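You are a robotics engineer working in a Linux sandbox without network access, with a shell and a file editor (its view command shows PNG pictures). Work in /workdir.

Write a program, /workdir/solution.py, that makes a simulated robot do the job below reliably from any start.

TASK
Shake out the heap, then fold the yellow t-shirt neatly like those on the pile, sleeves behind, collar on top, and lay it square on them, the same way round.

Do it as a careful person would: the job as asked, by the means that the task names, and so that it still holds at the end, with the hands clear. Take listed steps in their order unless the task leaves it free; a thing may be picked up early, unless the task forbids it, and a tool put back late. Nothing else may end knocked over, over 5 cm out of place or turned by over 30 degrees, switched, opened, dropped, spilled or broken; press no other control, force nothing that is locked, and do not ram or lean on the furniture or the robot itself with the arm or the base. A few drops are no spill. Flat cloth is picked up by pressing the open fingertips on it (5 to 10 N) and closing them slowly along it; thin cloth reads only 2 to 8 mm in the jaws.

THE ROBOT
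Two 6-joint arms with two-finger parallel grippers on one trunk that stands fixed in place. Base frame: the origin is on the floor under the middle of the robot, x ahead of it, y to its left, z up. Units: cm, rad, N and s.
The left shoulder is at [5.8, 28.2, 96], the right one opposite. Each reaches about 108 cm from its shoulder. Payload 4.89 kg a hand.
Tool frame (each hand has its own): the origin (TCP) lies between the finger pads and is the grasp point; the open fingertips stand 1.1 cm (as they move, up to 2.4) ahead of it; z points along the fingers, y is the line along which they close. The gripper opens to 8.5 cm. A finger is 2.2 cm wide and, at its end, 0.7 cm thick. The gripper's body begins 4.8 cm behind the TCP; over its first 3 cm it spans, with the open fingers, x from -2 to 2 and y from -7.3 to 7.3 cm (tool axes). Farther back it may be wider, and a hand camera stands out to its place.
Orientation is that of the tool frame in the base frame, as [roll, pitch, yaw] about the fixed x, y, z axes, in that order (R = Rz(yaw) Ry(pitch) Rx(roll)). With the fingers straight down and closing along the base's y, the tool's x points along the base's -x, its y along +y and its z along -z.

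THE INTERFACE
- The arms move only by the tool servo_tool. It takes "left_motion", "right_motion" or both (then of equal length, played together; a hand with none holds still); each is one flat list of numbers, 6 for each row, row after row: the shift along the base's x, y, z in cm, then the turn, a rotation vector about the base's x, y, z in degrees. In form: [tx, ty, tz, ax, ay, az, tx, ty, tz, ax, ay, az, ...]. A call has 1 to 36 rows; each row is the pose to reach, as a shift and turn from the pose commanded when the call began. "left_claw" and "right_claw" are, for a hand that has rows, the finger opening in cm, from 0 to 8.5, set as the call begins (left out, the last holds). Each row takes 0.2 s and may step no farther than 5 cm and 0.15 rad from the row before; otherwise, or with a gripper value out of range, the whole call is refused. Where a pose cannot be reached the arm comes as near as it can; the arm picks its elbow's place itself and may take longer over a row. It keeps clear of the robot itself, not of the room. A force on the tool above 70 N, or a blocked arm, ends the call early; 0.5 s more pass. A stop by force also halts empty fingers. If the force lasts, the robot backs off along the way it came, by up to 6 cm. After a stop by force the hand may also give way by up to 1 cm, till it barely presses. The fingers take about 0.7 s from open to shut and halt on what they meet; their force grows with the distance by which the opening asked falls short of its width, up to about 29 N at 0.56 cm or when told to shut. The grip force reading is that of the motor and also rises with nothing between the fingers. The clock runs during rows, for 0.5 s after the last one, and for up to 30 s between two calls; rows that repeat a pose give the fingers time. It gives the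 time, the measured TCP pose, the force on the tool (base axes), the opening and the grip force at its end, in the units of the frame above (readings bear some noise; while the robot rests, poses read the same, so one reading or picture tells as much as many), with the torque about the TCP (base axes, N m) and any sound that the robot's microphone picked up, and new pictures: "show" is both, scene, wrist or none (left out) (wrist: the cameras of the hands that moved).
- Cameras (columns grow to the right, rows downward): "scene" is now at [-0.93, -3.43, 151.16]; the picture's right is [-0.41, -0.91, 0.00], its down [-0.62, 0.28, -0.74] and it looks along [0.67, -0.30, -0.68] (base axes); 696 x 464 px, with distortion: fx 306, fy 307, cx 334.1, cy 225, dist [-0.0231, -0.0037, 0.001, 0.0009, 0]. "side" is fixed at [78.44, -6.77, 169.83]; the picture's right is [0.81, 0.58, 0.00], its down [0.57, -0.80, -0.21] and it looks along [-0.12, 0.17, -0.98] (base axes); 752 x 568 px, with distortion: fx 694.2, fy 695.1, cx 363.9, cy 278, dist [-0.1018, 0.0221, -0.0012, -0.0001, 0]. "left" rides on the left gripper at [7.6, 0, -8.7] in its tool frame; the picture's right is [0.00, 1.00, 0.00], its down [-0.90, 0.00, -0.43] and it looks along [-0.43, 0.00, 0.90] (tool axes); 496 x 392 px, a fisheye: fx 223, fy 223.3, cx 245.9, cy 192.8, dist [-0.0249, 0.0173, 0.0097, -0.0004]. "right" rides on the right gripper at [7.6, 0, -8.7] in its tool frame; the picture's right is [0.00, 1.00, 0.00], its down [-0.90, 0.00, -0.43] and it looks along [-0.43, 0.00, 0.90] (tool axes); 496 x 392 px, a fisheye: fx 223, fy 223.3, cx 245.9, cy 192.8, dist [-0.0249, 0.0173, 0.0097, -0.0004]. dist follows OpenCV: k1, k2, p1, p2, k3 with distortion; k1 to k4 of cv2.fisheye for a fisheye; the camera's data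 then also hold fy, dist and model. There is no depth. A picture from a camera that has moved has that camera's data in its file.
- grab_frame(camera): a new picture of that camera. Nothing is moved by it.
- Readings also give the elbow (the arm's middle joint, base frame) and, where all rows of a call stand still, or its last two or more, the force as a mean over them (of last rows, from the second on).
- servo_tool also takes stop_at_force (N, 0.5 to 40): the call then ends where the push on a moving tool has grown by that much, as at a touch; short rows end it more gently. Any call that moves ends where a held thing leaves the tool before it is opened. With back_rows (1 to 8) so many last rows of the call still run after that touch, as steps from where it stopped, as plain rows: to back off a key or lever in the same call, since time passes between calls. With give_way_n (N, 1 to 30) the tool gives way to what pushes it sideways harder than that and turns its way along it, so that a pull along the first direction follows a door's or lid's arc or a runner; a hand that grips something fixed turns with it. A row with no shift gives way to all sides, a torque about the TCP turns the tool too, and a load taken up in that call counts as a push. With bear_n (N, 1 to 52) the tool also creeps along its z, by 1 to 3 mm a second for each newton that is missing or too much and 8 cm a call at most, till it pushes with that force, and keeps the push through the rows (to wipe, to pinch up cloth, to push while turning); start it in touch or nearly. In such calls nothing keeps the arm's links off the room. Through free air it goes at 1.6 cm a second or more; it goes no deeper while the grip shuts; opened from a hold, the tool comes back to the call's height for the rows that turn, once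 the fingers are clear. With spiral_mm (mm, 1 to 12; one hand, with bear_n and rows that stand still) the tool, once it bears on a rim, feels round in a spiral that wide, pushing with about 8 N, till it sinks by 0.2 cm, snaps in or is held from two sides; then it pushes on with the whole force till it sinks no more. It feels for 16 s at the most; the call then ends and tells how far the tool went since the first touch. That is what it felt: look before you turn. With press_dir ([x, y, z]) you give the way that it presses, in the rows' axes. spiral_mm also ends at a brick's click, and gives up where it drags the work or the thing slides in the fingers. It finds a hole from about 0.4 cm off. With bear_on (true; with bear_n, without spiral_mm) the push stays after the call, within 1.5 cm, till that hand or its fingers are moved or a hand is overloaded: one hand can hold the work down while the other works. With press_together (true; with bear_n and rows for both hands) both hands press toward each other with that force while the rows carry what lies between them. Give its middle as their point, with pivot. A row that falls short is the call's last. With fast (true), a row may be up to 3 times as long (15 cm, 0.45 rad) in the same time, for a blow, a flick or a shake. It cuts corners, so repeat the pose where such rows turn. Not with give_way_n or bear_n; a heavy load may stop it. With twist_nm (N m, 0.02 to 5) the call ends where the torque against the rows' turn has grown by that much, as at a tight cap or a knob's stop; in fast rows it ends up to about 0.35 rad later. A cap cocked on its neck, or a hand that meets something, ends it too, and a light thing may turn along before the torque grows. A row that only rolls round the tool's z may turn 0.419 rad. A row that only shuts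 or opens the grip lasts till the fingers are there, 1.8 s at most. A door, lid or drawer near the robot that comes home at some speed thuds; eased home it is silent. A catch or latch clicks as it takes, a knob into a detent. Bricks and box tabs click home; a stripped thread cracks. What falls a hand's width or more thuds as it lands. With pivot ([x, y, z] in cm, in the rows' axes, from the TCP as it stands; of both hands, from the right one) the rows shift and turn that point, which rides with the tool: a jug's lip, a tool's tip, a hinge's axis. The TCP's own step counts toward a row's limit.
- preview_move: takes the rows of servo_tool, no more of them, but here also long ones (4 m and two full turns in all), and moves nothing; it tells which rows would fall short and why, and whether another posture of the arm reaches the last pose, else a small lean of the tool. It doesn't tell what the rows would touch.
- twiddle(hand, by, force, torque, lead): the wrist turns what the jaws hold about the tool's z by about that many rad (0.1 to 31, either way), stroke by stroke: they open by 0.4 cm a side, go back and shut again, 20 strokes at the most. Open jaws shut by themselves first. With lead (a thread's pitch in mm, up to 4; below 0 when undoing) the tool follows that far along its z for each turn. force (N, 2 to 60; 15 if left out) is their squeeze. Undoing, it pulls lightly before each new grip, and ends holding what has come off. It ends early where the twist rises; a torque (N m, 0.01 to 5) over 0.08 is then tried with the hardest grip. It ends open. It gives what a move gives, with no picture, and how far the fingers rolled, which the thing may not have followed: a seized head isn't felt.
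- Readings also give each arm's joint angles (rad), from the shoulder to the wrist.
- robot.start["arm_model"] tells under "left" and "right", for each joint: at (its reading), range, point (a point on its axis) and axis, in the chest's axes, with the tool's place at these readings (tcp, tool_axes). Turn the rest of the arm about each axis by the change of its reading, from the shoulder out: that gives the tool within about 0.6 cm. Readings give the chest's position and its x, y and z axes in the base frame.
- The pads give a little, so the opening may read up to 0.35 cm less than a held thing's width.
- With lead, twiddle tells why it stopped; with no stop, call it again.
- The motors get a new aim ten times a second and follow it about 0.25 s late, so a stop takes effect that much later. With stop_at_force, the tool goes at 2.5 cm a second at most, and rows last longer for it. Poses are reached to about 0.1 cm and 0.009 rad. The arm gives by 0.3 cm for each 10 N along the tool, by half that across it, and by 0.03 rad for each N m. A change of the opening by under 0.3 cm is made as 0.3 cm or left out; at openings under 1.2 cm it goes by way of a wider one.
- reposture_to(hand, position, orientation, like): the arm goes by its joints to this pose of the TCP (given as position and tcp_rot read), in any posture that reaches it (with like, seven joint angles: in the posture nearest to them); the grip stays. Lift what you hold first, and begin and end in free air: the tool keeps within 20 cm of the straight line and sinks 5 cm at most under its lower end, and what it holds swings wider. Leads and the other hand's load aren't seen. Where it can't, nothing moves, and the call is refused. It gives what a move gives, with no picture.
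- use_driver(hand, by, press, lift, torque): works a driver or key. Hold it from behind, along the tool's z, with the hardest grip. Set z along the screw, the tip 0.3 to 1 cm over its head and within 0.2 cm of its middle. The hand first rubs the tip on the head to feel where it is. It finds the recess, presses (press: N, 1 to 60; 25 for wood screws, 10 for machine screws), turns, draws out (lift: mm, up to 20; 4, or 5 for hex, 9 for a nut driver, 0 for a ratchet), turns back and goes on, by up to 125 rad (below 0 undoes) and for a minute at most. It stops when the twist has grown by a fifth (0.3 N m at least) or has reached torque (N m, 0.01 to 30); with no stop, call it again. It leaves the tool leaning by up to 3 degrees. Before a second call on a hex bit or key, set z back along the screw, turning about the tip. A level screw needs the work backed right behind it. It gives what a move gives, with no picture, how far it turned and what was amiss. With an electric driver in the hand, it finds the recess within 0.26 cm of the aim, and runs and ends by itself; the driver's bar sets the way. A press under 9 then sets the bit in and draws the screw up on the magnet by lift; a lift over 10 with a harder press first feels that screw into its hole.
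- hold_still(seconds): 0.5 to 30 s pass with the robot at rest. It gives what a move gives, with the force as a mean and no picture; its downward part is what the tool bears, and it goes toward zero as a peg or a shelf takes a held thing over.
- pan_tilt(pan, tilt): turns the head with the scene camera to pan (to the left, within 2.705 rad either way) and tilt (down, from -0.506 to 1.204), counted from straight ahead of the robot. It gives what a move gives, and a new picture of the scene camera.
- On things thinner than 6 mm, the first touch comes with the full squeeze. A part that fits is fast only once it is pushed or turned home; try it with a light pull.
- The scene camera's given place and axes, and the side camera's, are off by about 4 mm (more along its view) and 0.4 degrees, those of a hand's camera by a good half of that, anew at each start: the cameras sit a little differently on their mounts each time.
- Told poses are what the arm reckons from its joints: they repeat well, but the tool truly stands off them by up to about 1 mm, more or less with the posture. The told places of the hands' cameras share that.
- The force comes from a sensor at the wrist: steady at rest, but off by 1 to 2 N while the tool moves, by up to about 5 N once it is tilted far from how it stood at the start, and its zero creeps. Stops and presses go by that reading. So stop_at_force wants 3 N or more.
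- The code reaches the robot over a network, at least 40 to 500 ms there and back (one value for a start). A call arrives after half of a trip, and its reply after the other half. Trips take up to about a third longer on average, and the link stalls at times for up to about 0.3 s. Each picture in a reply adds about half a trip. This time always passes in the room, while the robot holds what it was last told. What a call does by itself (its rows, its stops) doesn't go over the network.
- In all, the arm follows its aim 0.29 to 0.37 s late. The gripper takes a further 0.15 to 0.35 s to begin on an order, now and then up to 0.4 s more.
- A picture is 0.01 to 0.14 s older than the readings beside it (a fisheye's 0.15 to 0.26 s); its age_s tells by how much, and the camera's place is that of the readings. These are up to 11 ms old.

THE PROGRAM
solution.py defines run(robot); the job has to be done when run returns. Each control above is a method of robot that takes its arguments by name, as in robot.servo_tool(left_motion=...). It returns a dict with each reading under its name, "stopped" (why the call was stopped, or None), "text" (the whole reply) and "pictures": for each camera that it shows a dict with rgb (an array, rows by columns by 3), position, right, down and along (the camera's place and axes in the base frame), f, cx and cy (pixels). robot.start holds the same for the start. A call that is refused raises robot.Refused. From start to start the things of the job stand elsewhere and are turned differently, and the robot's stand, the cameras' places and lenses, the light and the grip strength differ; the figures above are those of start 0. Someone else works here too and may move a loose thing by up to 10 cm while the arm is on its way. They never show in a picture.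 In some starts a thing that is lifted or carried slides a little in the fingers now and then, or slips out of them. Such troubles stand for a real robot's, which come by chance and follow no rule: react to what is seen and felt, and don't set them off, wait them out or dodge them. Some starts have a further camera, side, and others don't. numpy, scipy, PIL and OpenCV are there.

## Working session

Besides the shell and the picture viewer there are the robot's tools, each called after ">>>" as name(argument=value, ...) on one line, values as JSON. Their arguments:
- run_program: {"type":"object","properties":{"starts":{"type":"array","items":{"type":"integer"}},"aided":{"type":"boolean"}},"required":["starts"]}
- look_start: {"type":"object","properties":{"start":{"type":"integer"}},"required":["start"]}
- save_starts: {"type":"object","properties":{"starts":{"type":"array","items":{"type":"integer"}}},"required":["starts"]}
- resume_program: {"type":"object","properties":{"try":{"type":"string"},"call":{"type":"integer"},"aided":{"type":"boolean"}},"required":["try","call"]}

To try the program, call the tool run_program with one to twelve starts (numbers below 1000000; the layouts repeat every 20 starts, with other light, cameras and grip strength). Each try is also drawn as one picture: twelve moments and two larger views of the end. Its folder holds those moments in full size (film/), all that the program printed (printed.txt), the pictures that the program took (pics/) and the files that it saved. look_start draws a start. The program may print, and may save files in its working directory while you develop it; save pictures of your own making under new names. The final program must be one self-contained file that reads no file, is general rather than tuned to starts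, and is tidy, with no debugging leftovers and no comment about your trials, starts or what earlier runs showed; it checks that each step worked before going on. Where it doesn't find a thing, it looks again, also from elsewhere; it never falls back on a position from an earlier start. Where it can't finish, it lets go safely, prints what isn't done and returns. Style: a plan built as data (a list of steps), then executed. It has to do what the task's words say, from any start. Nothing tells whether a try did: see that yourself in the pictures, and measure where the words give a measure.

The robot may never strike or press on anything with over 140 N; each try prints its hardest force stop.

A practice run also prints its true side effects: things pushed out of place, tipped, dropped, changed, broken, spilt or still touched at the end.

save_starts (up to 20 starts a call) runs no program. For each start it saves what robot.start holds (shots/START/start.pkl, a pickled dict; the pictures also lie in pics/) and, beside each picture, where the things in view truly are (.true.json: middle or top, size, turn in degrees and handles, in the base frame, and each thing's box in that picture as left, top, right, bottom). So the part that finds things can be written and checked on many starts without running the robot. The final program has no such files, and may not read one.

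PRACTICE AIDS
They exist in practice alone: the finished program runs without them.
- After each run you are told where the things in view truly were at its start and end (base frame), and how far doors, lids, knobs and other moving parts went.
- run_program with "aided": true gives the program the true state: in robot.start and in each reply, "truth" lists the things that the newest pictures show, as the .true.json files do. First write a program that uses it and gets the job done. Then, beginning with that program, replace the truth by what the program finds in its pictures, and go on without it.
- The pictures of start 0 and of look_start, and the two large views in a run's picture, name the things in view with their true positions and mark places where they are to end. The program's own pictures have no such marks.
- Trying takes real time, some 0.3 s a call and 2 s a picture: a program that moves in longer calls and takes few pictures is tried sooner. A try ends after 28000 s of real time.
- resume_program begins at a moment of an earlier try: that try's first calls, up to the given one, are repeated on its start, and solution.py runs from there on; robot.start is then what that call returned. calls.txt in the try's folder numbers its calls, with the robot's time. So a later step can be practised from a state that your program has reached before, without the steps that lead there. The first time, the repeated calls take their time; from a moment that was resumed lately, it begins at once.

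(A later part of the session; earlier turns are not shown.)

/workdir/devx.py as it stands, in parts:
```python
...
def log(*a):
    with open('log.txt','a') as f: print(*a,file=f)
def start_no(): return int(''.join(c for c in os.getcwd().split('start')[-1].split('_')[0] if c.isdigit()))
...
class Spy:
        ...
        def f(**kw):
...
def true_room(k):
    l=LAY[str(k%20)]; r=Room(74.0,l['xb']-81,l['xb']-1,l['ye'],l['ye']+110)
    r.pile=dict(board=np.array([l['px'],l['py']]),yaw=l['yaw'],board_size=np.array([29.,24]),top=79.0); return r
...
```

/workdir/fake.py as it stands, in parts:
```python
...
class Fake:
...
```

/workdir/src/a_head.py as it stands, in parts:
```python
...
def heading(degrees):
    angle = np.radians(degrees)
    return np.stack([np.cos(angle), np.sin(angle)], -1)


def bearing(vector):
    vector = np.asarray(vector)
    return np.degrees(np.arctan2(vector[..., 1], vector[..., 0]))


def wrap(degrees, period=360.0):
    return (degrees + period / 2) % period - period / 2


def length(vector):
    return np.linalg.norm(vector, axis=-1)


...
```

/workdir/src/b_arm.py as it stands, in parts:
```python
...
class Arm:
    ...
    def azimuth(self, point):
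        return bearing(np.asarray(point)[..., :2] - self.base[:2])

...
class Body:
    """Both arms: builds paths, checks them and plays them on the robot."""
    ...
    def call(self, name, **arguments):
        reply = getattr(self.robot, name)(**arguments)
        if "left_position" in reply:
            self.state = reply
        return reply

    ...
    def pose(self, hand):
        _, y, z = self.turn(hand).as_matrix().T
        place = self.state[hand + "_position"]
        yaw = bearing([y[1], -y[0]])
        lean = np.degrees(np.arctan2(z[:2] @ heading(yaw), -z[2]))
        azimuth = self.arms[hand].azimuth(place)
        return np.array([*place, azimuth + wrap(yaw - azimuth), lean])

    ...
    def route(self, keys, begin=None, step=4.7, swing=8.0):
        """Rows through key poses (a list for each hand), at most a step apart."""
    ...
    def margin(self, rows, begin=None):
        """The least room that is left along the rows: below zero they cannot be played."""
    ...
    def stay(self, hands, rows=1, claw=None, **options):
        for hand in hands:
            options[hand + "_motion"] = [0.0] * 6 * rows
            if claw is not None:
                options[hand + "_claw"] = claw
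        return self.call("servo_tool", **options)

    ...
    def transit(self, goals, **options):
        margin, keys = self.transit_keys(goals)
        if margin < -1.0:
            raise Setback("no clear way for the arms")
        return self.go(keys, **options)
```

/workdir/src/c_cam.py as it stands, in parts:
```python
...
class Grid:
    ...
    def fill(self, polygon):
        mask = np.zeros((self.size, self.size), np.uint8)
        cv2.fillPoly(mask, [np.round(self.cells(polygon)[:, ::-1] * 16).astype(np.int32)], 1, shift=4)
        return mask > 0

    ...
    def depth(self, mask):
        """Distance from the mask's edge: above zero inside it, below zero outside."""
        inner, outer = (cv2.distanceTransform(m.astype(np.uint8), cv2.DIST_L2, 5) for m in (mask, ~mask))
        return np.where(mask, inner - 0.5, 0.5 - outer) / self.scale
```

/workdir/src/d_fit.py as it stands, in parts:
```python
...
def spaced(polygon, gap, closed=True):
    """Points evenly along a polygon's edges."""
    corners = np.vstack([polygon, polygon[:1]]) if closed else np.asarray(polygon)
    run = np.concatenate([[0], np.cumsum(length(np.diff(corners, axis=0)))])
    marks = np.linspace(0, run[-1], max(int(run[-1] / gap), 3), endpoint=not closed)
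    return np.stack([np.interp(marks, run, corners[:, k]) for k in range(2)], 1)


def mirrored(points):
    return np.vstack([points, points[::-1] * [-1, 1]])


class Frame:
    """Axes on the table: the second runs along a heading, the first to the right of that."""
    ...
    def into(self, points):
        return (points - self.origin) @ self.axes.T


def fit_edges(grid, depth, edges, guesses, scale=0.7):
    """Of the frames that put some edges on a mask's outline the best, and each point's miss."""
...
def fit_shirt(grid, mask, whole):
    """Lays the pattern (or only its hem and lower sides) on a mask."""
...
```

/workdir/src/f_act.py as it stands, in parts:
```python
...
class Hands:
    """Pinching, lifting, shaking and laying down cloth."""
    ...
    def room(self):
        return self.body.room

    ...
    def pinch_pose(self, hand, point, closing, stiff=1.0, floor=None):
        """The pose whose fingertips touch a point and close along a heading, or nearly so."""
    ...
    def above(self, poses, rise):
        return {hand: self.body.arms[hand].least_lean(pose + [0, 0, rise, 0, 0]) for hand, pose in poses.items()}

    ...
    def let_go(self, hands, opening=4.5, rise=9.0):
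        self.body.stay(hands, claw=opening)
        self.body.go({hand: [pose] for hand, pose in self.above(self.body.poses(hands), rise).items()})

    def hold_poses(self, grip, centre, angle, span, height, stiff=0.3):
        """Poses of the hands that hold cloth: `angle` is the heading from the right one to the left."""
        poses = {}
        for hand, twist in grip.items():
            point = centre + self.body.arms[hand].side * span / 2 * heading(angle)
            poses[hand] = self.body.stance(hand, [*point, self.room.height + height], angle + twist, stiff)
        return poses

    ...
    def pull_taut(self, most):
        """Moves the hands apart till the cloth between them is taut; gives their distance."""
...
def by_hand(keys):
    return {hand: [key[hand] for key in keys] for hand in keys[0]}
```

View /workdir/tmp/a.png

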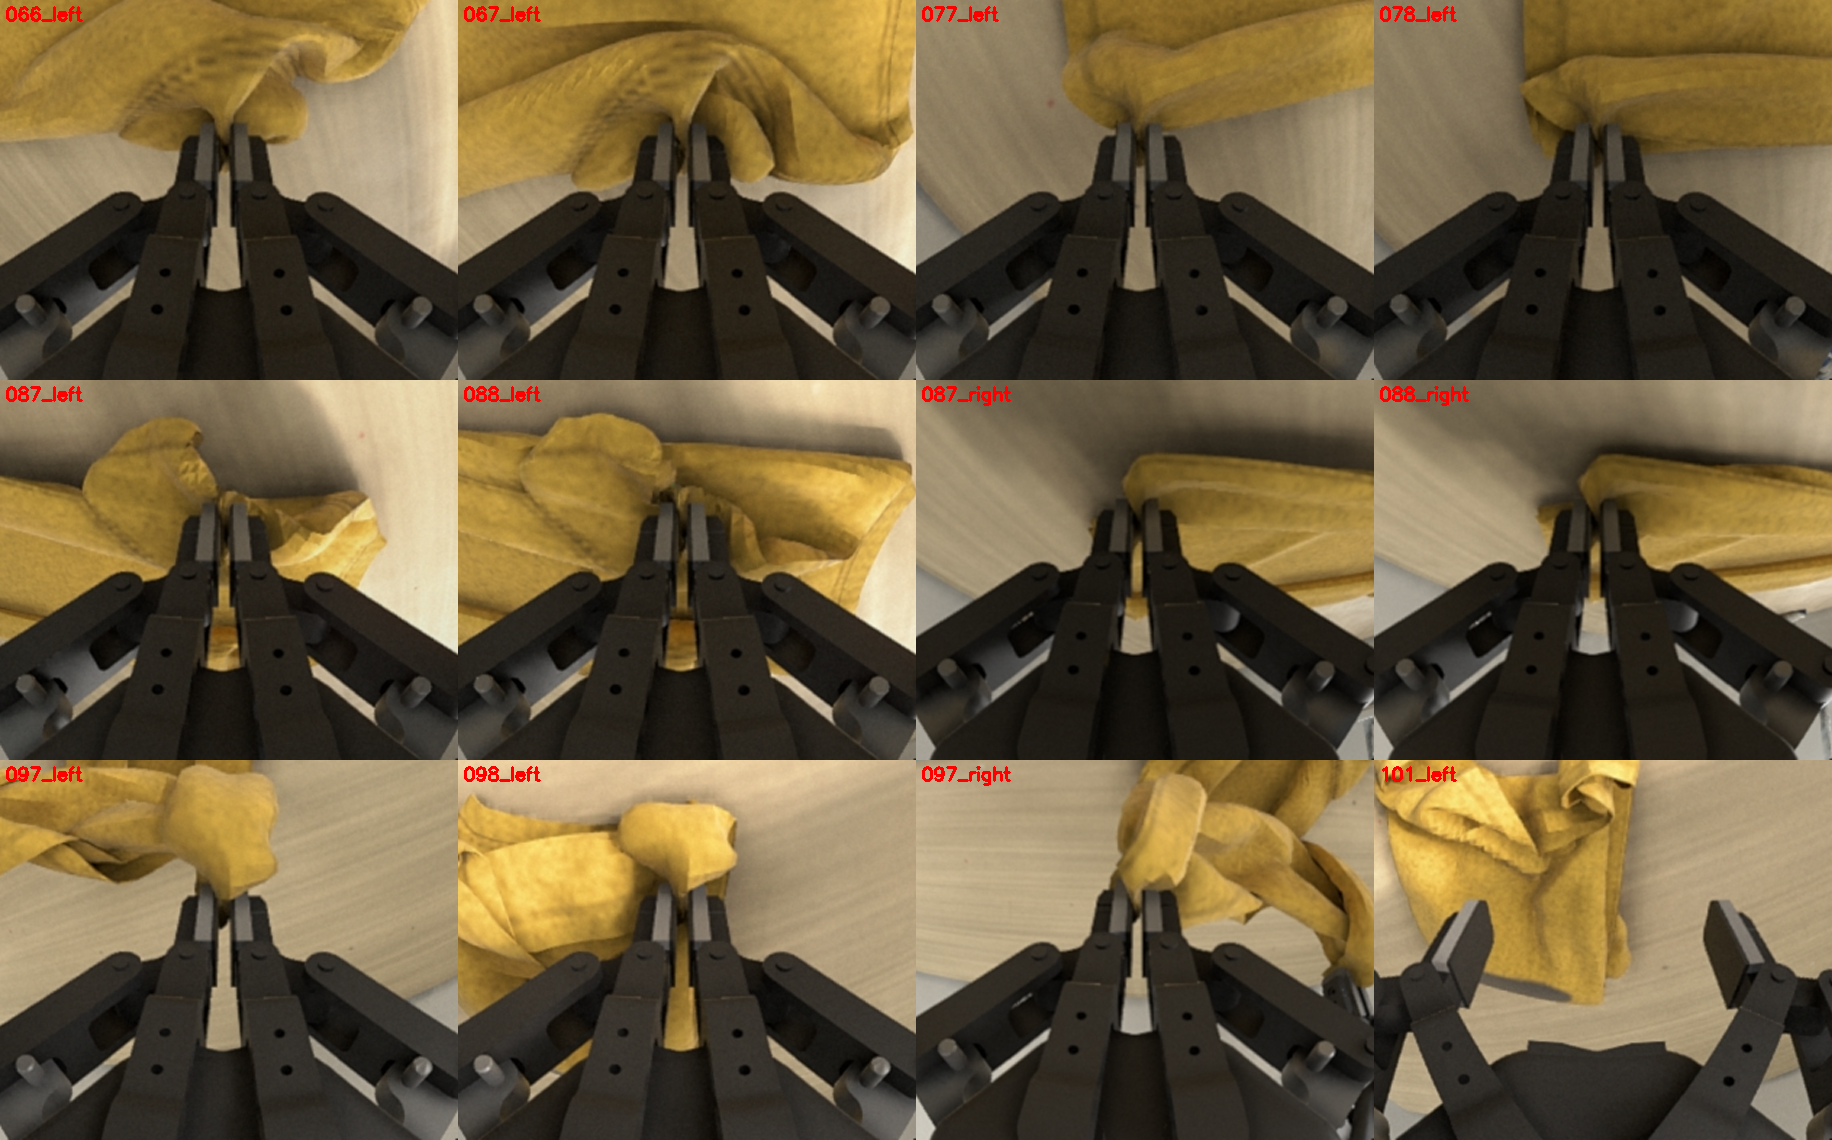

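View /workdir/tmp/b.png

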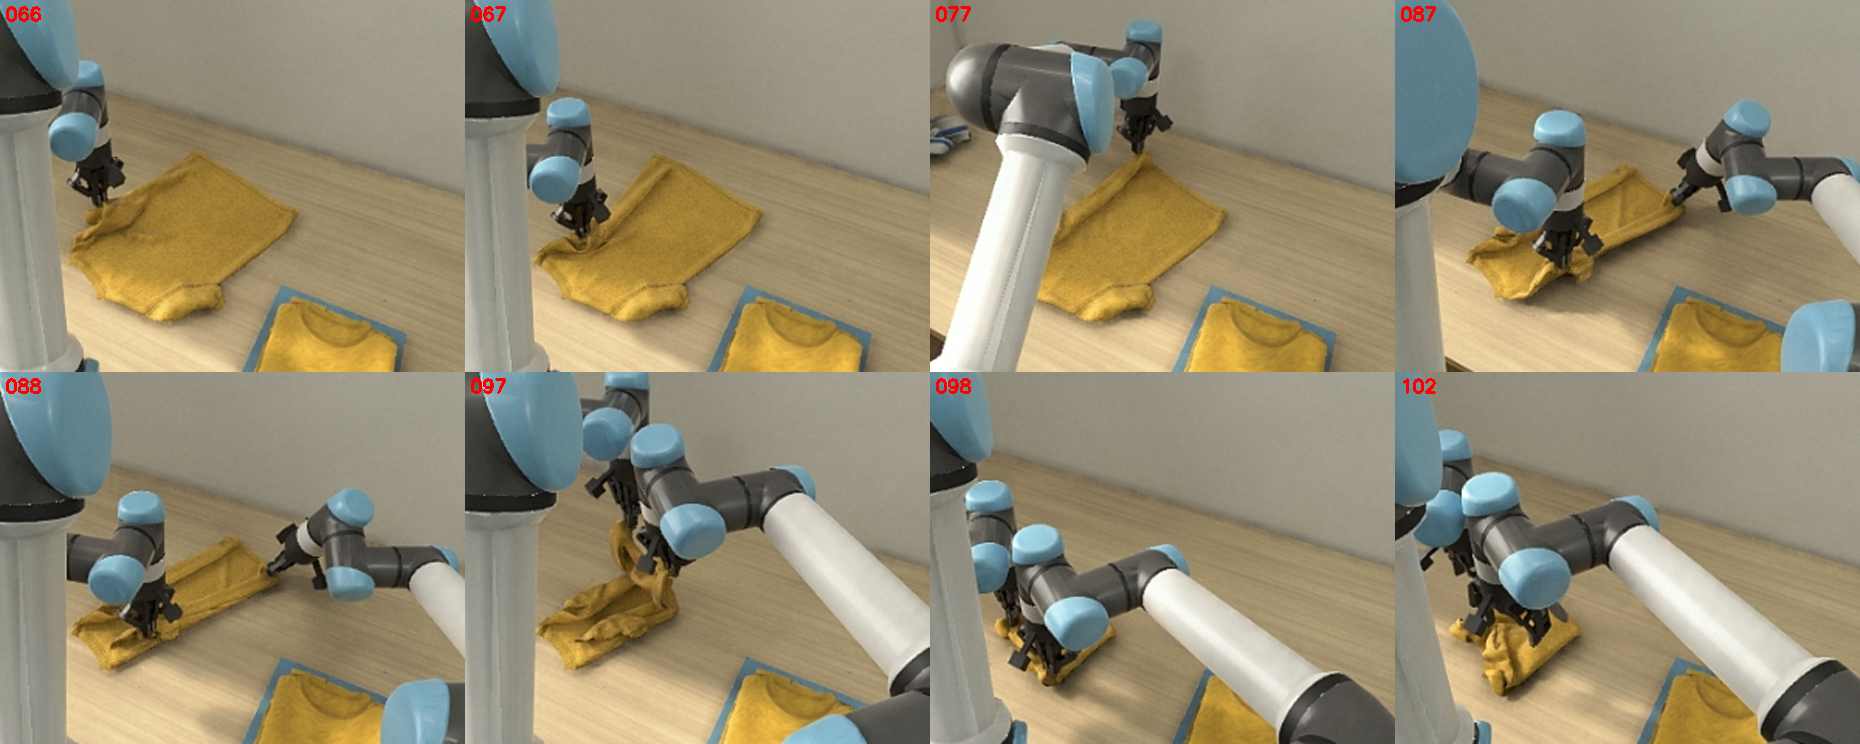

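```bash
cd /workdir; cat >> devx.py <<'E'
def ridge_pinch(H,poses,opening=3.0,shift=(0,0)):
    b=H.body; bias=np.mean([b.state[h+'_ft_force'][2] for h in poses])
    press=dict(bear_n=float(np.clip(PRESS+bias,3,12)),press_dir=[0,0,-1])
    b.go({h:[p] for h,p in poses.items()},step=3.5,claw=opening); b.stay(poses,rows=2,**press)
    rows=[v for i in range(1,6) for v in (shift[0]*i/5,shift[1]*i/5,0,0,0,0)]
    b.call('servo_tool',**{h+'_motion':rows for h in poses},**{h+'_claw':0.0 for h in poses},**press)
def pair_poses(H,P,closing,floor=None,stiff=1.0):
    best=None
    for o in ((0,1),(1,0)):
        poses={h:H.pinch_pose(h,P[i],closing,stiff,floor) for h,i in zip(HANDS,o)}
        m=H.body.margin({h:np.array([p,H.above({h:p},15)[h]]) for h,p in poses.items()}); a=bearing(P[o[0]]-P[o[1]])
        log('  pair',o,round(m,1),round(a),{h:p.round(0).tolist() for h,p in poses.items()})
        w=min(m,0.5)-abs(wrap(a-90))/1000
        if best is None or w>best[0]: best=w,poses,a,o
    return best[1:]
def run_keys(H,ks,tag='',**kw):
    b=H.body; log('  margin',tag,round(b.margin(b.route(by_hand(ks))),1)); return b.go(by_hand(ks),**kw)
E
cat > solution.py <<'E'
exec(open('/workdir/devx.py').read())
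def run(robot):
    spy=Spy(robot); k=start_no(); b=Body(spy); b.room=true_room(k); H=Hands(b); c=np.array([67.,40]); pl=b.room.pile
    try:
        b.call('pan_tilt',pan=0.1,tilt=0.7)
        g,m=look2(b,spy,c,0,118); fr,_,mis=fit_shirt(g,m,True); log('frame',fr.origin,fr.yaw)
        F=10.75; T=2.8
        s=-1 if fr.out([10,20])[1]>fr.out([-10,20])[1] else 1
        P=fr.out([[s*F,2.4],[s*F,42.8]]); poses,ang,o=pair_poses(H,P,fr.yaw+90)
        b.transit(H.above(poses,8),claw=3.0); ridge_pinch(H,poses)
        n=s*fr.axes[0]; c0=P.mean(0); span=length(P[0]-P[1]); grip={h:wrap(p[3]-ang+45,180)-45 for h,p in poses.items()}
        grip={h:p[3]-ang for h,p in poses.items()}
        K=lambda c,a,z,sp=None,st=0.7: H.hold_poses(grip,c,a,sp or span,z+T,st)
        a1=90.0; n1=heading(bearing(n)+a1-ang); e=np.array([67.,4.])
        run_keys(H,[K(c0-2*n,ang,10),K(c0-6*n,ang-10,28),K((c0+e-25*n1)/2,(ang+a1)/2,42),K(e-22*n1,a1,42)],'lift',step=4,show='both')
        log('taut',span,H.pull_taut(46)); span=length(b.pose('left')[:2]-b.pose('right')[:2])-0.8
        run_keys(H,[K(e-34*n1,a1,38)],step=3,rest=2,show='both')
        run_keys(H,[K(e-24*n1,a1,22),K(e-14*n1,a1,9)],step=3,show='both')
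        run_keys(H,[K(e-10*n1,a1,4.5),K(e-5*n1,a1,3.2)],step=2,show='both')
        run_keys(H,[K(e,a1,1.0)],step=2,show='both')
        H.let_go(HANDS,3.0,7)
        yaw=fr.yaw+a1-ang; f2=Frame(e-n1*(F-1.3)-heading(yaw)*22.6,yaw); c=f2.out([0,24])
        g,m=look2(b,spy,c,1,114,fr=f2)
        ed=np.vstack([spaced(np.array([(s*8,0),(-s*17.6,0),(-s*17.6,24)]),1.5,False),spaced(PATTERN[5:]*[-s,1],1.0,False),spaced(PATTERN[6:]*[s,1],1.0,False)])
        f2,mis=fit_edges(g,g.depth(m).astype(np.float32),ed,[[*f2.origin,f2.yaw]],1.0); L=f2.into(g.points[m])
        log('fit2',f2.origin,f2.yaw,abs(mis).mean(),'edge',[round((s*L[abs(L[:,1]-v)<.5][:,0]).max(),1) for v in range(2,44,5)])
        P=f2.out([[-s*F,2.4],[-s*F,42.8]]); poses,ang,o=pair_poses(H,P,f2.yaw+90); n=-s*f2.axes[0]
        b.transit(H.above(poses,8),claw=3.0); ridge_pinch(H,poses,3.0,-1.3*n)
        e=P.mean(0); span=length(P[0]-P[1])+0.5; grip={h:p[3]-ang for h,p in poses.items()}
        run_keys(H,[K(e-5*n,ang,6),K(e-16*n,ang,15.5)],step=2.5,rest=2,show='both')
        run_keys(H,[K(e-13*n,ang,9),K(e-10*n,ang,4.5)],step=2,show='both')
        run_keys(H,[K(e-5*n,ang,3.2),K(e-1.3*n,ang,1.0)],step=2,show='both')
        H.let_go(HANDS,3.0,7)
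        g,m=look2(b,spy,c,2,114,fr=f2); L=f2.into(g.points[m]); mid=(L[:,1].min()+L[:,1].max())/2-0.3
        log('edges',[[round(f(L[abs(L[:,1]-v)<.5][:,0]),1) for v in range(2,44,5)] for f in (min,max)],L[:,1].min(),L[:,1].max())
        Q=L[abs(L[:,1]-mid)<1.5][:,0]; P=f2.out([[Q.min()+1.1,mid],[Q.max()-1.1,mid]]); 
        poses={h:H.pinch_pose(h,p,f2.yaw,1.0,74.3) for h,p in zip(HANDS,P)}; ang=bearing(P[0]-P[1])%360; ang=ang if ang<270 else ang-360
        log('mid',ang,poses,b.margin({h:p[None] for h,p in poses.items()}))
        b.transit(H.above(poses,8),claw=3.5); ridge_pinch(H,poses,3.5)
        c0=P.mean(0); span=length(P[0]-P[1]); grip={h:p[3]-ang for h,p in poses.items()}
        pw=heading(pl['yaw']); pc=pl['board']-0.5*pw; a=pl['yaw']+90; e=pc-10.7*pw
        run_keys(H,[K(c0,ang,12)],step=2.5,show='both')
        run_keys(H,[K(c0,ang,31)],step=2.5,show='both')
        run_keys(H,[K((c0+e+27*pw)/2,(ang+a)/2,31),K(e+27*pw,a,31)],step=2.5,rest=3,show='both')
        run_keys(H,[K(e+24*pw,a,26.5),K(e+14*pw,a,18)],step=2.5,show='both')
        run_keys(H,[K(e+5*pw,a,10),K(e,a,6.8)],step=2.5,show='both')
        H.let_go(HANDS,3.5)
        b.room.pile['top']=80.5
        look2(b,spy,pc,5,108,80.0)
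    except Exception as e:
        log(traceback.format_exc()); print('ERR',e); b.call('grab_frame',camera='scene')
E
cat > tmp/t4.py <<'E'
import os,sys,pickle
k=int(sys.argv[1]); os.makedirs(f'/workdir/tmp/f_start{k}',exist_ok=True); os.chdir(f'/workdir/tmp/f_start{k}'); sys.path.insert(0,'/workdir')
open('log.txt','w')
from fake import Fake
exec(open('/workdir/solution.py').read())
r=Fake(k); r.s['pictures']={'left':pickle.load(open(sys.argv[2],'rb'))[0]}
_l=look2
def look2(b,spy,c,tag,z=112,h=74.5,fr=None):
    g,m=_l(b,spy,c,tag,z,h,fr)
    if fr is not None: m=g.fill(fr.out(mirrored(PATTERN)))&((abs(fr.into(g.points)[...,0])<10.75)|(tag==1))
    return g,m
run(r); print(''.join(l[:230]+'\n'*(len(l)>230) for l in open('log.txt') if (not l.startswith('#') or len(sys.argv)>3) and 'own' not in l))
E
python3 tmp/t4.py 111 /workdir/runs/005_start111/top_3.pkl 1
```

```text
ERR no clear way for the arms
#1 pan_t 0 {'pan': 0.1, 'tilt': 0.7} w0 t0.0 
#2 servo 8 {'left_claw': 8.5, 'right_claw': 8.5, 'show': 'wrist'} w0 t2.4  |l [69.0, 40.0, 118.0] (0, 0) F[0.0, 0.0, 0.0] w8.5 |r [57.8, -46.5, 108.0] (-5, 0) F[0.0, 0.0, 0.0] w8.5
frame [87.90692256 31.46322409] 157.80979204128835
  pair (0, 1) -5.2 -22 {'left': [82.0, 22.0, 77.0, -22.0, 0.0], 'right': [44.0, 38.0, 77.0, -22.0, 0.0]}
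  pair (1, 0) 1.3 158 {'left': [44.0, 38.0, 77.0, -22.0, 0.0], 'right': [81.0, 22.0, 77.0, 0.0, 32.0]}
#3 servo 18 {'left_claw': 3.0, 'right_claw': 3.0} w0 t6.8  |l [44.2, 37.7, 84.9] (-22, 0) F[0.0, 0.0, 0.0] w3.0 |r [80.8, 22.4, 84.9] (0, 32) F[0.0, 0.0, 0.0] w3.0
#4 servo 3 {'left_claw': 3.0, 'right_claw': 3.0} w0 t8.2  |l [44.2, 37.7, 76.9] (-22, 0) F[0.0, 0.0, 0.0] w3.0 |r [80.8, 22.4, 76.9] (0, 32) F[0.0, 0.0, 0.0] w3.0
#5 servo 2 {'bear_n': 7.0} w0 t9.4  |l [44.2, 37.7, 76.9] (-22, 0) F[0.0, 0.0, 0.0] w3.0 |r [80.8, 22.4, 76.9] (0, 32) F[0.0, 0.0, 0.0] w3.0
#6 servo 5 {'left_claw': 0.0, 'right_claw': 0.0, 'bear_n': 7.0} w0 t11.2  |l [44.2, 37.7, 76.9] (-22, 0) F[0.0, 0.0, 0.0] w0.4 |r [80.8, 22.4, 76.9] (0, 32) F[0.0, 0.0, 0.0] w0.4
  margin lift 0.9
#7 servo 23 {'show': 'both'} w0 t16.6  |l [89.0, 24.2, 118.8] (-67, 30) F[0.0, 0.0, 0.0] w0.4 |r [89.0, -16.2, 118.8] (-37, 34) F[0.0, 0.0, 0.0] w0.4
#8 servo 7 {'stop_at_force': 3.5} w0 t18.8  |l [89.0, 25.0, 118.8] (-67, 30) F[0.0, 0.0, 0.0] w0.4 |r [89.0, -17.0, 118.8] (-37, 34) F[0.0, 0.0, 0.0] w0.4
taut 40.4 41.999999999960394
  margin  1.2
#9 servo 7 {'show': 'both'} w0 t21.0  |l [101.0, 24.6, 114.8] (-52, 50) F[0.0, 0.0, 0.0] w0.4 |r [101.0, -16.6, 114.8] (-15, 49) F[0.0, 0.0, 0.0] w0.4
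  margin  0.6
#10 servo 14 {'show': 'both'} w0 t24.6  |l [81.0, 24.6, 85.8] (-90, 0) F[0.0, 0.0, 0.0] w0.4 |r [81.0, -16.6, 85.8] (-67, 0) F[0.0, 0.0, 0.0] w0.4
  margin  5.7
#11 servo 6 {'show': 'both'} w0 t26.6  |l [72.0, 24.6, 80.0] (-90, 0) F[0.0, 0.0, 0.0] w0.4 |r [72.0, -16.6, 80.0] (-67, 0) F[0.0, 0.0, 0.0] w0.4
  margin  3.5
#12 servo 3 {'show': 'both'} w0 t28.0  |l [67.0, 24.6, 77.8] (-90, 0) F[0.0, 0.0, 0.0] w0.4 |r [67.0, -16.6, 77.8] (-67, 0) F[0.0, 0.0, 0.0] w0.4
#13 servo 1 {'left_claw': 3.0, 'right_claw': 3.0} w0 t29.0  |l [67.0, 24.6, 77.8] (-90, 0) F[0.0, 0.0, 0.0] w3.0 |r [67.0, -16.6, 77.8] (-67, 0) F[0.0, 0.0, 0.0] w3.0
#14 servo 2 {} w0 t30.2  |l [67.0, 24.6, 84.8] (-90, 0) F[0.0, 0.0, 0.0] w3.0 |r [67.0, -16.6, 84.8] (-67, 0) F[0.0, 0.0, 0.0] w3.0
#15 servo 16 {'left_claw': 8.5, 'right_claw': 8.5, 'show': 'wrist'} w0 t34.2  |l [78.4, 5.4, 114.0] (0, 5) F[0.0, 0.0, 0.0] w8.5 |r [57.8, -46.5, 108.0] (-5, 0) F[0.0, 0.0, 0.0] w8.5
fit2 [ 76.54098679 -18.62407953] 90.02879899074566 0.029844776 edge [np.float64(17.7), np.float64(17.7), np.float64(17.7), np.float64(17.7), np.float64(17.7), np.float64(17.7), np.float64(23.9), np.float64(25.9), np.float64(18.1)]
  pair (0, 1) -8.5 -90 {'left': [87.0, -15.0, 77.0, -82.0, 40.0], 'right': [87.0, 23.0, 77.0, 53.0, 50.0]}
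  pair (1, 0) 2.6 90 {'left': [87.0, 24.0, 77.0, -90.0, 0.0], 'right': [87.0, -16.0, 77.0, 90.0, 0.0]}
#16 servo 14 {'left_claw': 3.0, 'right_claw': 3.0} w0 t37.8  |l [87.3, 24.2, 84.9] (-89, 0) F[0.0, 0.0, 0.0] w3.0 |r [87.3, -16.2, 84.9] (90, 0) F[0.0, 0.0, 0.0] w3.0
#17 servo 3 {'left_claw': 3.0, 'right_claw': 3.0} w0 t39.2  |l [87.3, 24.2, 76.9] (-89, 0) F[0.0, 0.0, 0.0] w3.0 |r [87.3, -16.2, 76.9] (90, 0) F[0.0, 0.0, 0.0] w3.0
#18 servo 2 {'bear_n': 7.0} w0 t40.4  |l [87.3, 24.2, 76.9] (-89, 0) F[0.0, 0.0, 0.0] w3.0 |r [87.3, -16.2, 76.9] (90, 0) F[0.0, 0.0, 0.0] w3.0
#19 servo 5 {'left_claw': 0.0, 'right_claw': 0.0, 'bear_n': 7.0} w0 t42.2  |l [86.0, 24.2, 76.9] (-89, 0) F[0.0, 0.0, 0.0] w0.4 |r [86.0, -16.2, 76.9] (90, 0) F[0.0, 0.0, 0.0] w0.4
  margin  5.5
#20 servo 11 {'show': 'both'} w0 t45.2  |l [71.3, 24.4, 92.3] (-89, 0) F[0.0, 0.0, 0.0] w0.4 |r [71.3, -16.5, 92.3] (90, 0) F[0.0, 0.0, 0.0] w0.4
  margin  7.0
#21 servo 7 {'show': 'both'} w0 t47.4  |l [77.3, 24.4, 81.3] (-89, 0) F[0.0, 0.0, 0.0] w0.4 |r [77.3, -16.5, 81.3] (90, 0) F[0.0, 0.0, 0.0] w0.4
  margin  3.5
#22 servo 6 {'show': 'both'} w0 t49.4  |l [86.0, 24.4, 77.8] (-89, 0) F[0.0, 0.0, 0.0] w0.4 |r [86.0, -16.5, 77.8] (90, 0) F[0.0, 0.0, 0.0] w0.4
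#23 servo 1 {'left_claw': 3.0, 'right_claw': 3.0} w0 t50.4  |l [86.0, 24.4, 77.8] (-89, 0) F[0.0, 0.0, 0.0] w3.0 |r [86.0, -16.5, 77.8] (90, 0) F[0.0, 0.0, 0.0] w3.0
#24 servo 2 {} w0 t51.6  |l [86.0, 24.4, 84.8] (-89, 0) F[0.0, 0.0, 0.0] w3.0 |r [86.0, -16.5, 84.8] (90, 0) F[0.0, 0.0, 0.0] w3.0
#25 servo 16 {'left_claw': 8.5, 'right_claw': 8.5, 'show': 'wrist'} w0 t55.6  |l [78.4, 5.4, 114.0] (0, 5) F[0.0, 0.0, 0.0] w8.5 |r [57.8, -46.5, 108.0] (-5, 0) F[0.0, 0.0, 0.0] w8.5
edges [[np.float64(-10.7), np.float64(-10.7), np.float64(-10.7), np.float64(-10.7), np.float64(-10.7), np.float64(-10.7), np.float64(-10.7), np.float64(-10.7), np.float64(-10.7)], [np.float64(10.7), np.float64(10.7), np.float64(10
mid 180.02879899074563 {'left': array([6.69242744e+01, 4.96895538e+00, 7.72000000e+01, 2.87989907e-02,
       0.00000000e+00]), 'right': array([8.58918724e+01, 4.97848921e+00, 7.72000000e+01, 2.87989907e-02,
       7.50000000e+00])} -4.524527779856654
Traceback (most recent call last):
  File "<string>", line 39, in run
  File "core.py", line 320, in transit
Setback: no clear way for the arms

#26 grab_ 0 {'camera': 'scene'} w1 t55.6 
```

```bash
cd /workdir; cat > tmp/t5.py <<'E'
exec(open('/workdir/devx.py').read())
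from fake import Fake
b=Body(Fake(11)); b.room=true_room(11); b.room.pile['board']=np.array([0,300.])
for c in ([76,5],[76,18],[60,30],[45,10]):
  print(c)
  for ang in range(-30,211,15):
    row=[]
    for ll,rl in ((0,0),(25,0),(0,25),(25,25),(-20,0),(0,-20),(-20,25),(25,-20),(-20,-20)):
        P={}
        for h,s,l in (('left',1,ll),('right',-1,rl)):
            p=np.array(c)+s*9.7*heading(ang); az=b.arms[h].azimuth(p); P[h]=np.array([[*p,77,az+wrap(ang-az,180),l]])
        row.append(b.margin(P))
    print('  ',ang,np.round(row,1))
E
python3 tmp/t5.py
```

```text
[76, 5]
   -30 [ -3.6  -8.4  -1.9  -6.7  -6.2  -9.1  -6.2 -10.7  -6.2]
   -15 [ -4.   -9.1   2.6  -7.7  -5.9 -10.1  -5.9 -10.7  -5.9]
   0 [ -3.   -7.5   2.6  -5.5  -4.5  -8.2  -4.5 -10.7  -4.5]
   15 [ -0.8  -5.5   2.6  -2.7  -2.1  -5.8  -2.1 -10.7  -2.1]
   30 [  1.7  -4.4   2.6   0.4   1.2  -3.7   1.2 -10.7  -1. ]
   45 [  1.7  -3.1   2.6   2.6   2.6  -3.5   2.6 -10.7  -1. ]
   60 [  1.7  -2.9   2.6   2.6   2.6  -3.5   2.6 -10.7  -1. ]
   75 [  2.7   2.6   2.6   2.6  -1.1  -1.1   2.6   2.6 -10.1]
   90 [  2.7   2.6   2.6   2.6  -1.1  -1.1   2.6   2.6 -10.1]
   105 [  2.7   2.6   2.6   2.6  -1.1  -1.1   2.6   2.6 -10.1]
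   120 [  1.7   2.6  -2.9   2.6  -3.5   2.6 -10.7   2.6  -1. ]
   135 [  1.7   2.6  -2.9   2.6  -3.5   2.  -10.7   2.   -1. ]
   150 [  1.7   2.6  -3.8   1.7  -3.5  -2.3 -10.7  -2.3  -2.3]
   165 [  0.4   0.7  -5.1  -1.3  -4.6  -6.  -10.7  -6.   -6. ]
   180 [ -2.1  -0.8  -6.4  -4.3  -7.1  -8.8 -10.7  -8.8  -8.8]
   195 [ -3.7  -1.9  -8.6  -7.   -9.4 -10.6 -10.7 -10.6 -10.6]
   210 [ -4.   -2.3  -9.   -7.6  -9.9 -11.4 -10.7 -11.4 -11.4]
[76, 18]
   -30 [ -4.   -7.5  -2.7  -5.4  -6.6  -9.2  -9.3 -10.7  -3.4]
   -15 [ -3.9  -8.9   1.9  -7.4  -1.   -9.8  -7.  -10.7  -3.7]
   0 [ -3.8  -8.7   2.6  -7.1  -0.2  -9.6  -2.8 -10.7  -3.6]
   15 [ -2.3  -6.6   2.6  -4.5   1.6  -7.4   1.6 -10.7  -2.6]
   30 [  0.1  -5.1   2.6  -1.6   2.6  -4.9   2.6 -10.7  -1. ]
   45 [  1.7  -3.9   2.6   1.5   2.6  -3.5   2.6 -10.7  -1. ]
   60 [  1.7  -2.9   2.6   2.6   2.6  -3.5   2.6 -10.7  -1. ]
   75 [  1.7  -2.9   2.6   2.6   2.6  -3.5   2.6 -10.7  -1. ]
   90 [  2.7   2.6   2.6   2.6  -1.1  -1.1   2.6   0.2 -10.1]
   105 [  2.7   2.6   2.6   2.6  -1.1  -1.1   2.6   0.1 -10.1]
   120 [  0.8   0.8   1.1   1.1  -1.1  -1.1   1.1  -0.2 -10.1]
   135 [ -1.8  -1.8  -2.9  -0.4  -3.5  -3.7 -10.7  -3.7  -3.7]
   150 [ -4.2  -4.2  -3.2  -0.4  -4.2  -8.3 -10.7  -8.3  -8.3]
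   165 [ -6.4  -6.4  -4.5  -0.5  -6.4 -12.3 -10.7 -12.3 -12.3]
   180 [ -8.1  -8.1  -5.6  -2.8  -8.1 -15.5 -10.7 -15.5 -15.5]
   195 [ -9.4  -9.4  -7.6  -5.7  -9.4 -17.8 -10.7 -17.8 -17.8]
   210 [-10.1 -10.1  -9.1  -7.8 -10.1 -19.1 -10.7 -19.1 -19.1]
[60, 30]
   -30 [ -5.6  -8.5  -4.5  -6.3  -2.7  -9.4   2.  -10.7  -3.6]
   -15 [ -3.2  -7.7   2.   -5.9   1.1  -9.    2.6 -10.7  -3.3]
   0 [ -4.1  -9.2   2.6  -7.8   2.6 -10.2   2.6 -10.7  -3.8]
   15 [ -3.5  -8.1   2.6  -6.3   2.6  -9.    2.6 -10.7  -3.4]
   30 [ -1.7  -5.8   2.6  -3.5   2.6  -6.7   2.6 -10.7  -2.3]
   45 [  0.7  -4.8   2.6  -0.5   2.6  -4.4   2.6 -10.7  -1. ]
   60 [  1.7  -3.5   2.6   2.2   2.6  -3.5   2.6 -10.7  -1. ]
   75 [  1.7  -2.9   2.6   2.6   2.6  -3.5   2.6 -10.7  -1. ]
   90 [  2.7   2.6   2.6   2.6  -1.1  -1.1   2.6   2.5 -10.1]
   105 [  2.7   2.6   2.6   2.6  -1.1  -1.1   2.6   2.4 -10.1]
   120 [  2.7   2.6   2.6   2.6  -1.1  -1.1   2.6   2.3 -10.1]
   135 [  2.6   2.6   2.3   2.3  -1.1  -1.1   2.3   2.  -10.1]
   150 [  0.    0.   -2.9   0.8  -3.5  -2.3 -10.7  -2.3  -2.3]
   165 [ -2.4  -2.4  -3.4  -0.4  -3.5  -6.8 -10.7  -6.8  -6.8]
   180 [ -4.5  -4.5  -4.7  -0.3  -4.5 -10.7 -10.7 -10.7 -10.7]
   195 [ -6.2  -6.2  -5.8  -3.4  -6.3 -13.8 -10.7 -13.8 -13.8]
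   210 [ -7.4  -7.4  -8.   -6.2  -8.7 -15.9 -10.7 -15.9 -15.9]
[45, 10]
   -30 [-4.  -8.9 -8.  -9.2  0.5 -1.7 -5.3 -7.1  2.6]
   -15 [ -3.8  -8.7   2.6  -7.1   2.6  -9.6   2.6 -10.7  -3.7]
   0 [ -2.4  -6.6   2.6  -4.4   2.6  -7.5   2.6 -10.7  -2.7]
   15 [ -0.2  -5.1   2.6  -1.4   2.6  -5.2   2.6 -10.7  -1.2]
   30 [  1.7  -3.9   2.6   1.6   2.6  -3.5   2.6 -10.7  -1. ]
   45 [  1.7  -2.9   2.6   2.6   2.6  -3.5   2.6 -10.7  -1. ]
   60 [  1.7  -2.9   2.6   2.6   2.6  -3.5   2.6 -10.7  -1. ]
   75 [  2.7   2.6   2.6   2.6  -1.1  -1.1   2.6   2.6 -10.1]
   90 [  2.7   2.6   2.6   2.6  -1.1  -1.1   2.6   2.6 -10.1]
   105 [  2.7  -0.2   2.6  -0.2  -1.1  -1.1   2.6  -0.2 -10.1]
   120 [  2.7  -4.    2.6  -4.   -1.1  -1.1   2.6  -4.  -10.1]
   135 [  1.7  -5.7  -2.9  -5.7  -3.5   2.6 -10.7  -5.7  -1. ]
   150 [  1.7  -5.1  -2.9  -5.1  -3.5   2.6 -10.7  -5.1  -1. ]
   165 [  1.7  -2.5  -3.7  -2.5  -3.5   2.6 -10.7  -2.5  -1. ]
   180 [  0.4   1.4  -4.9  -1.   -4.6   2.6 -10.7   1.4  -1. ]
   195 [ -2.    2.6  -6.2  -4.   -7.    2.6 -10.7   2.6  -2.4]
   210 [ -3.6   2.6  -8.4  -6.7  -9.3   2.6 -10.7   2.6  -3.5]
```

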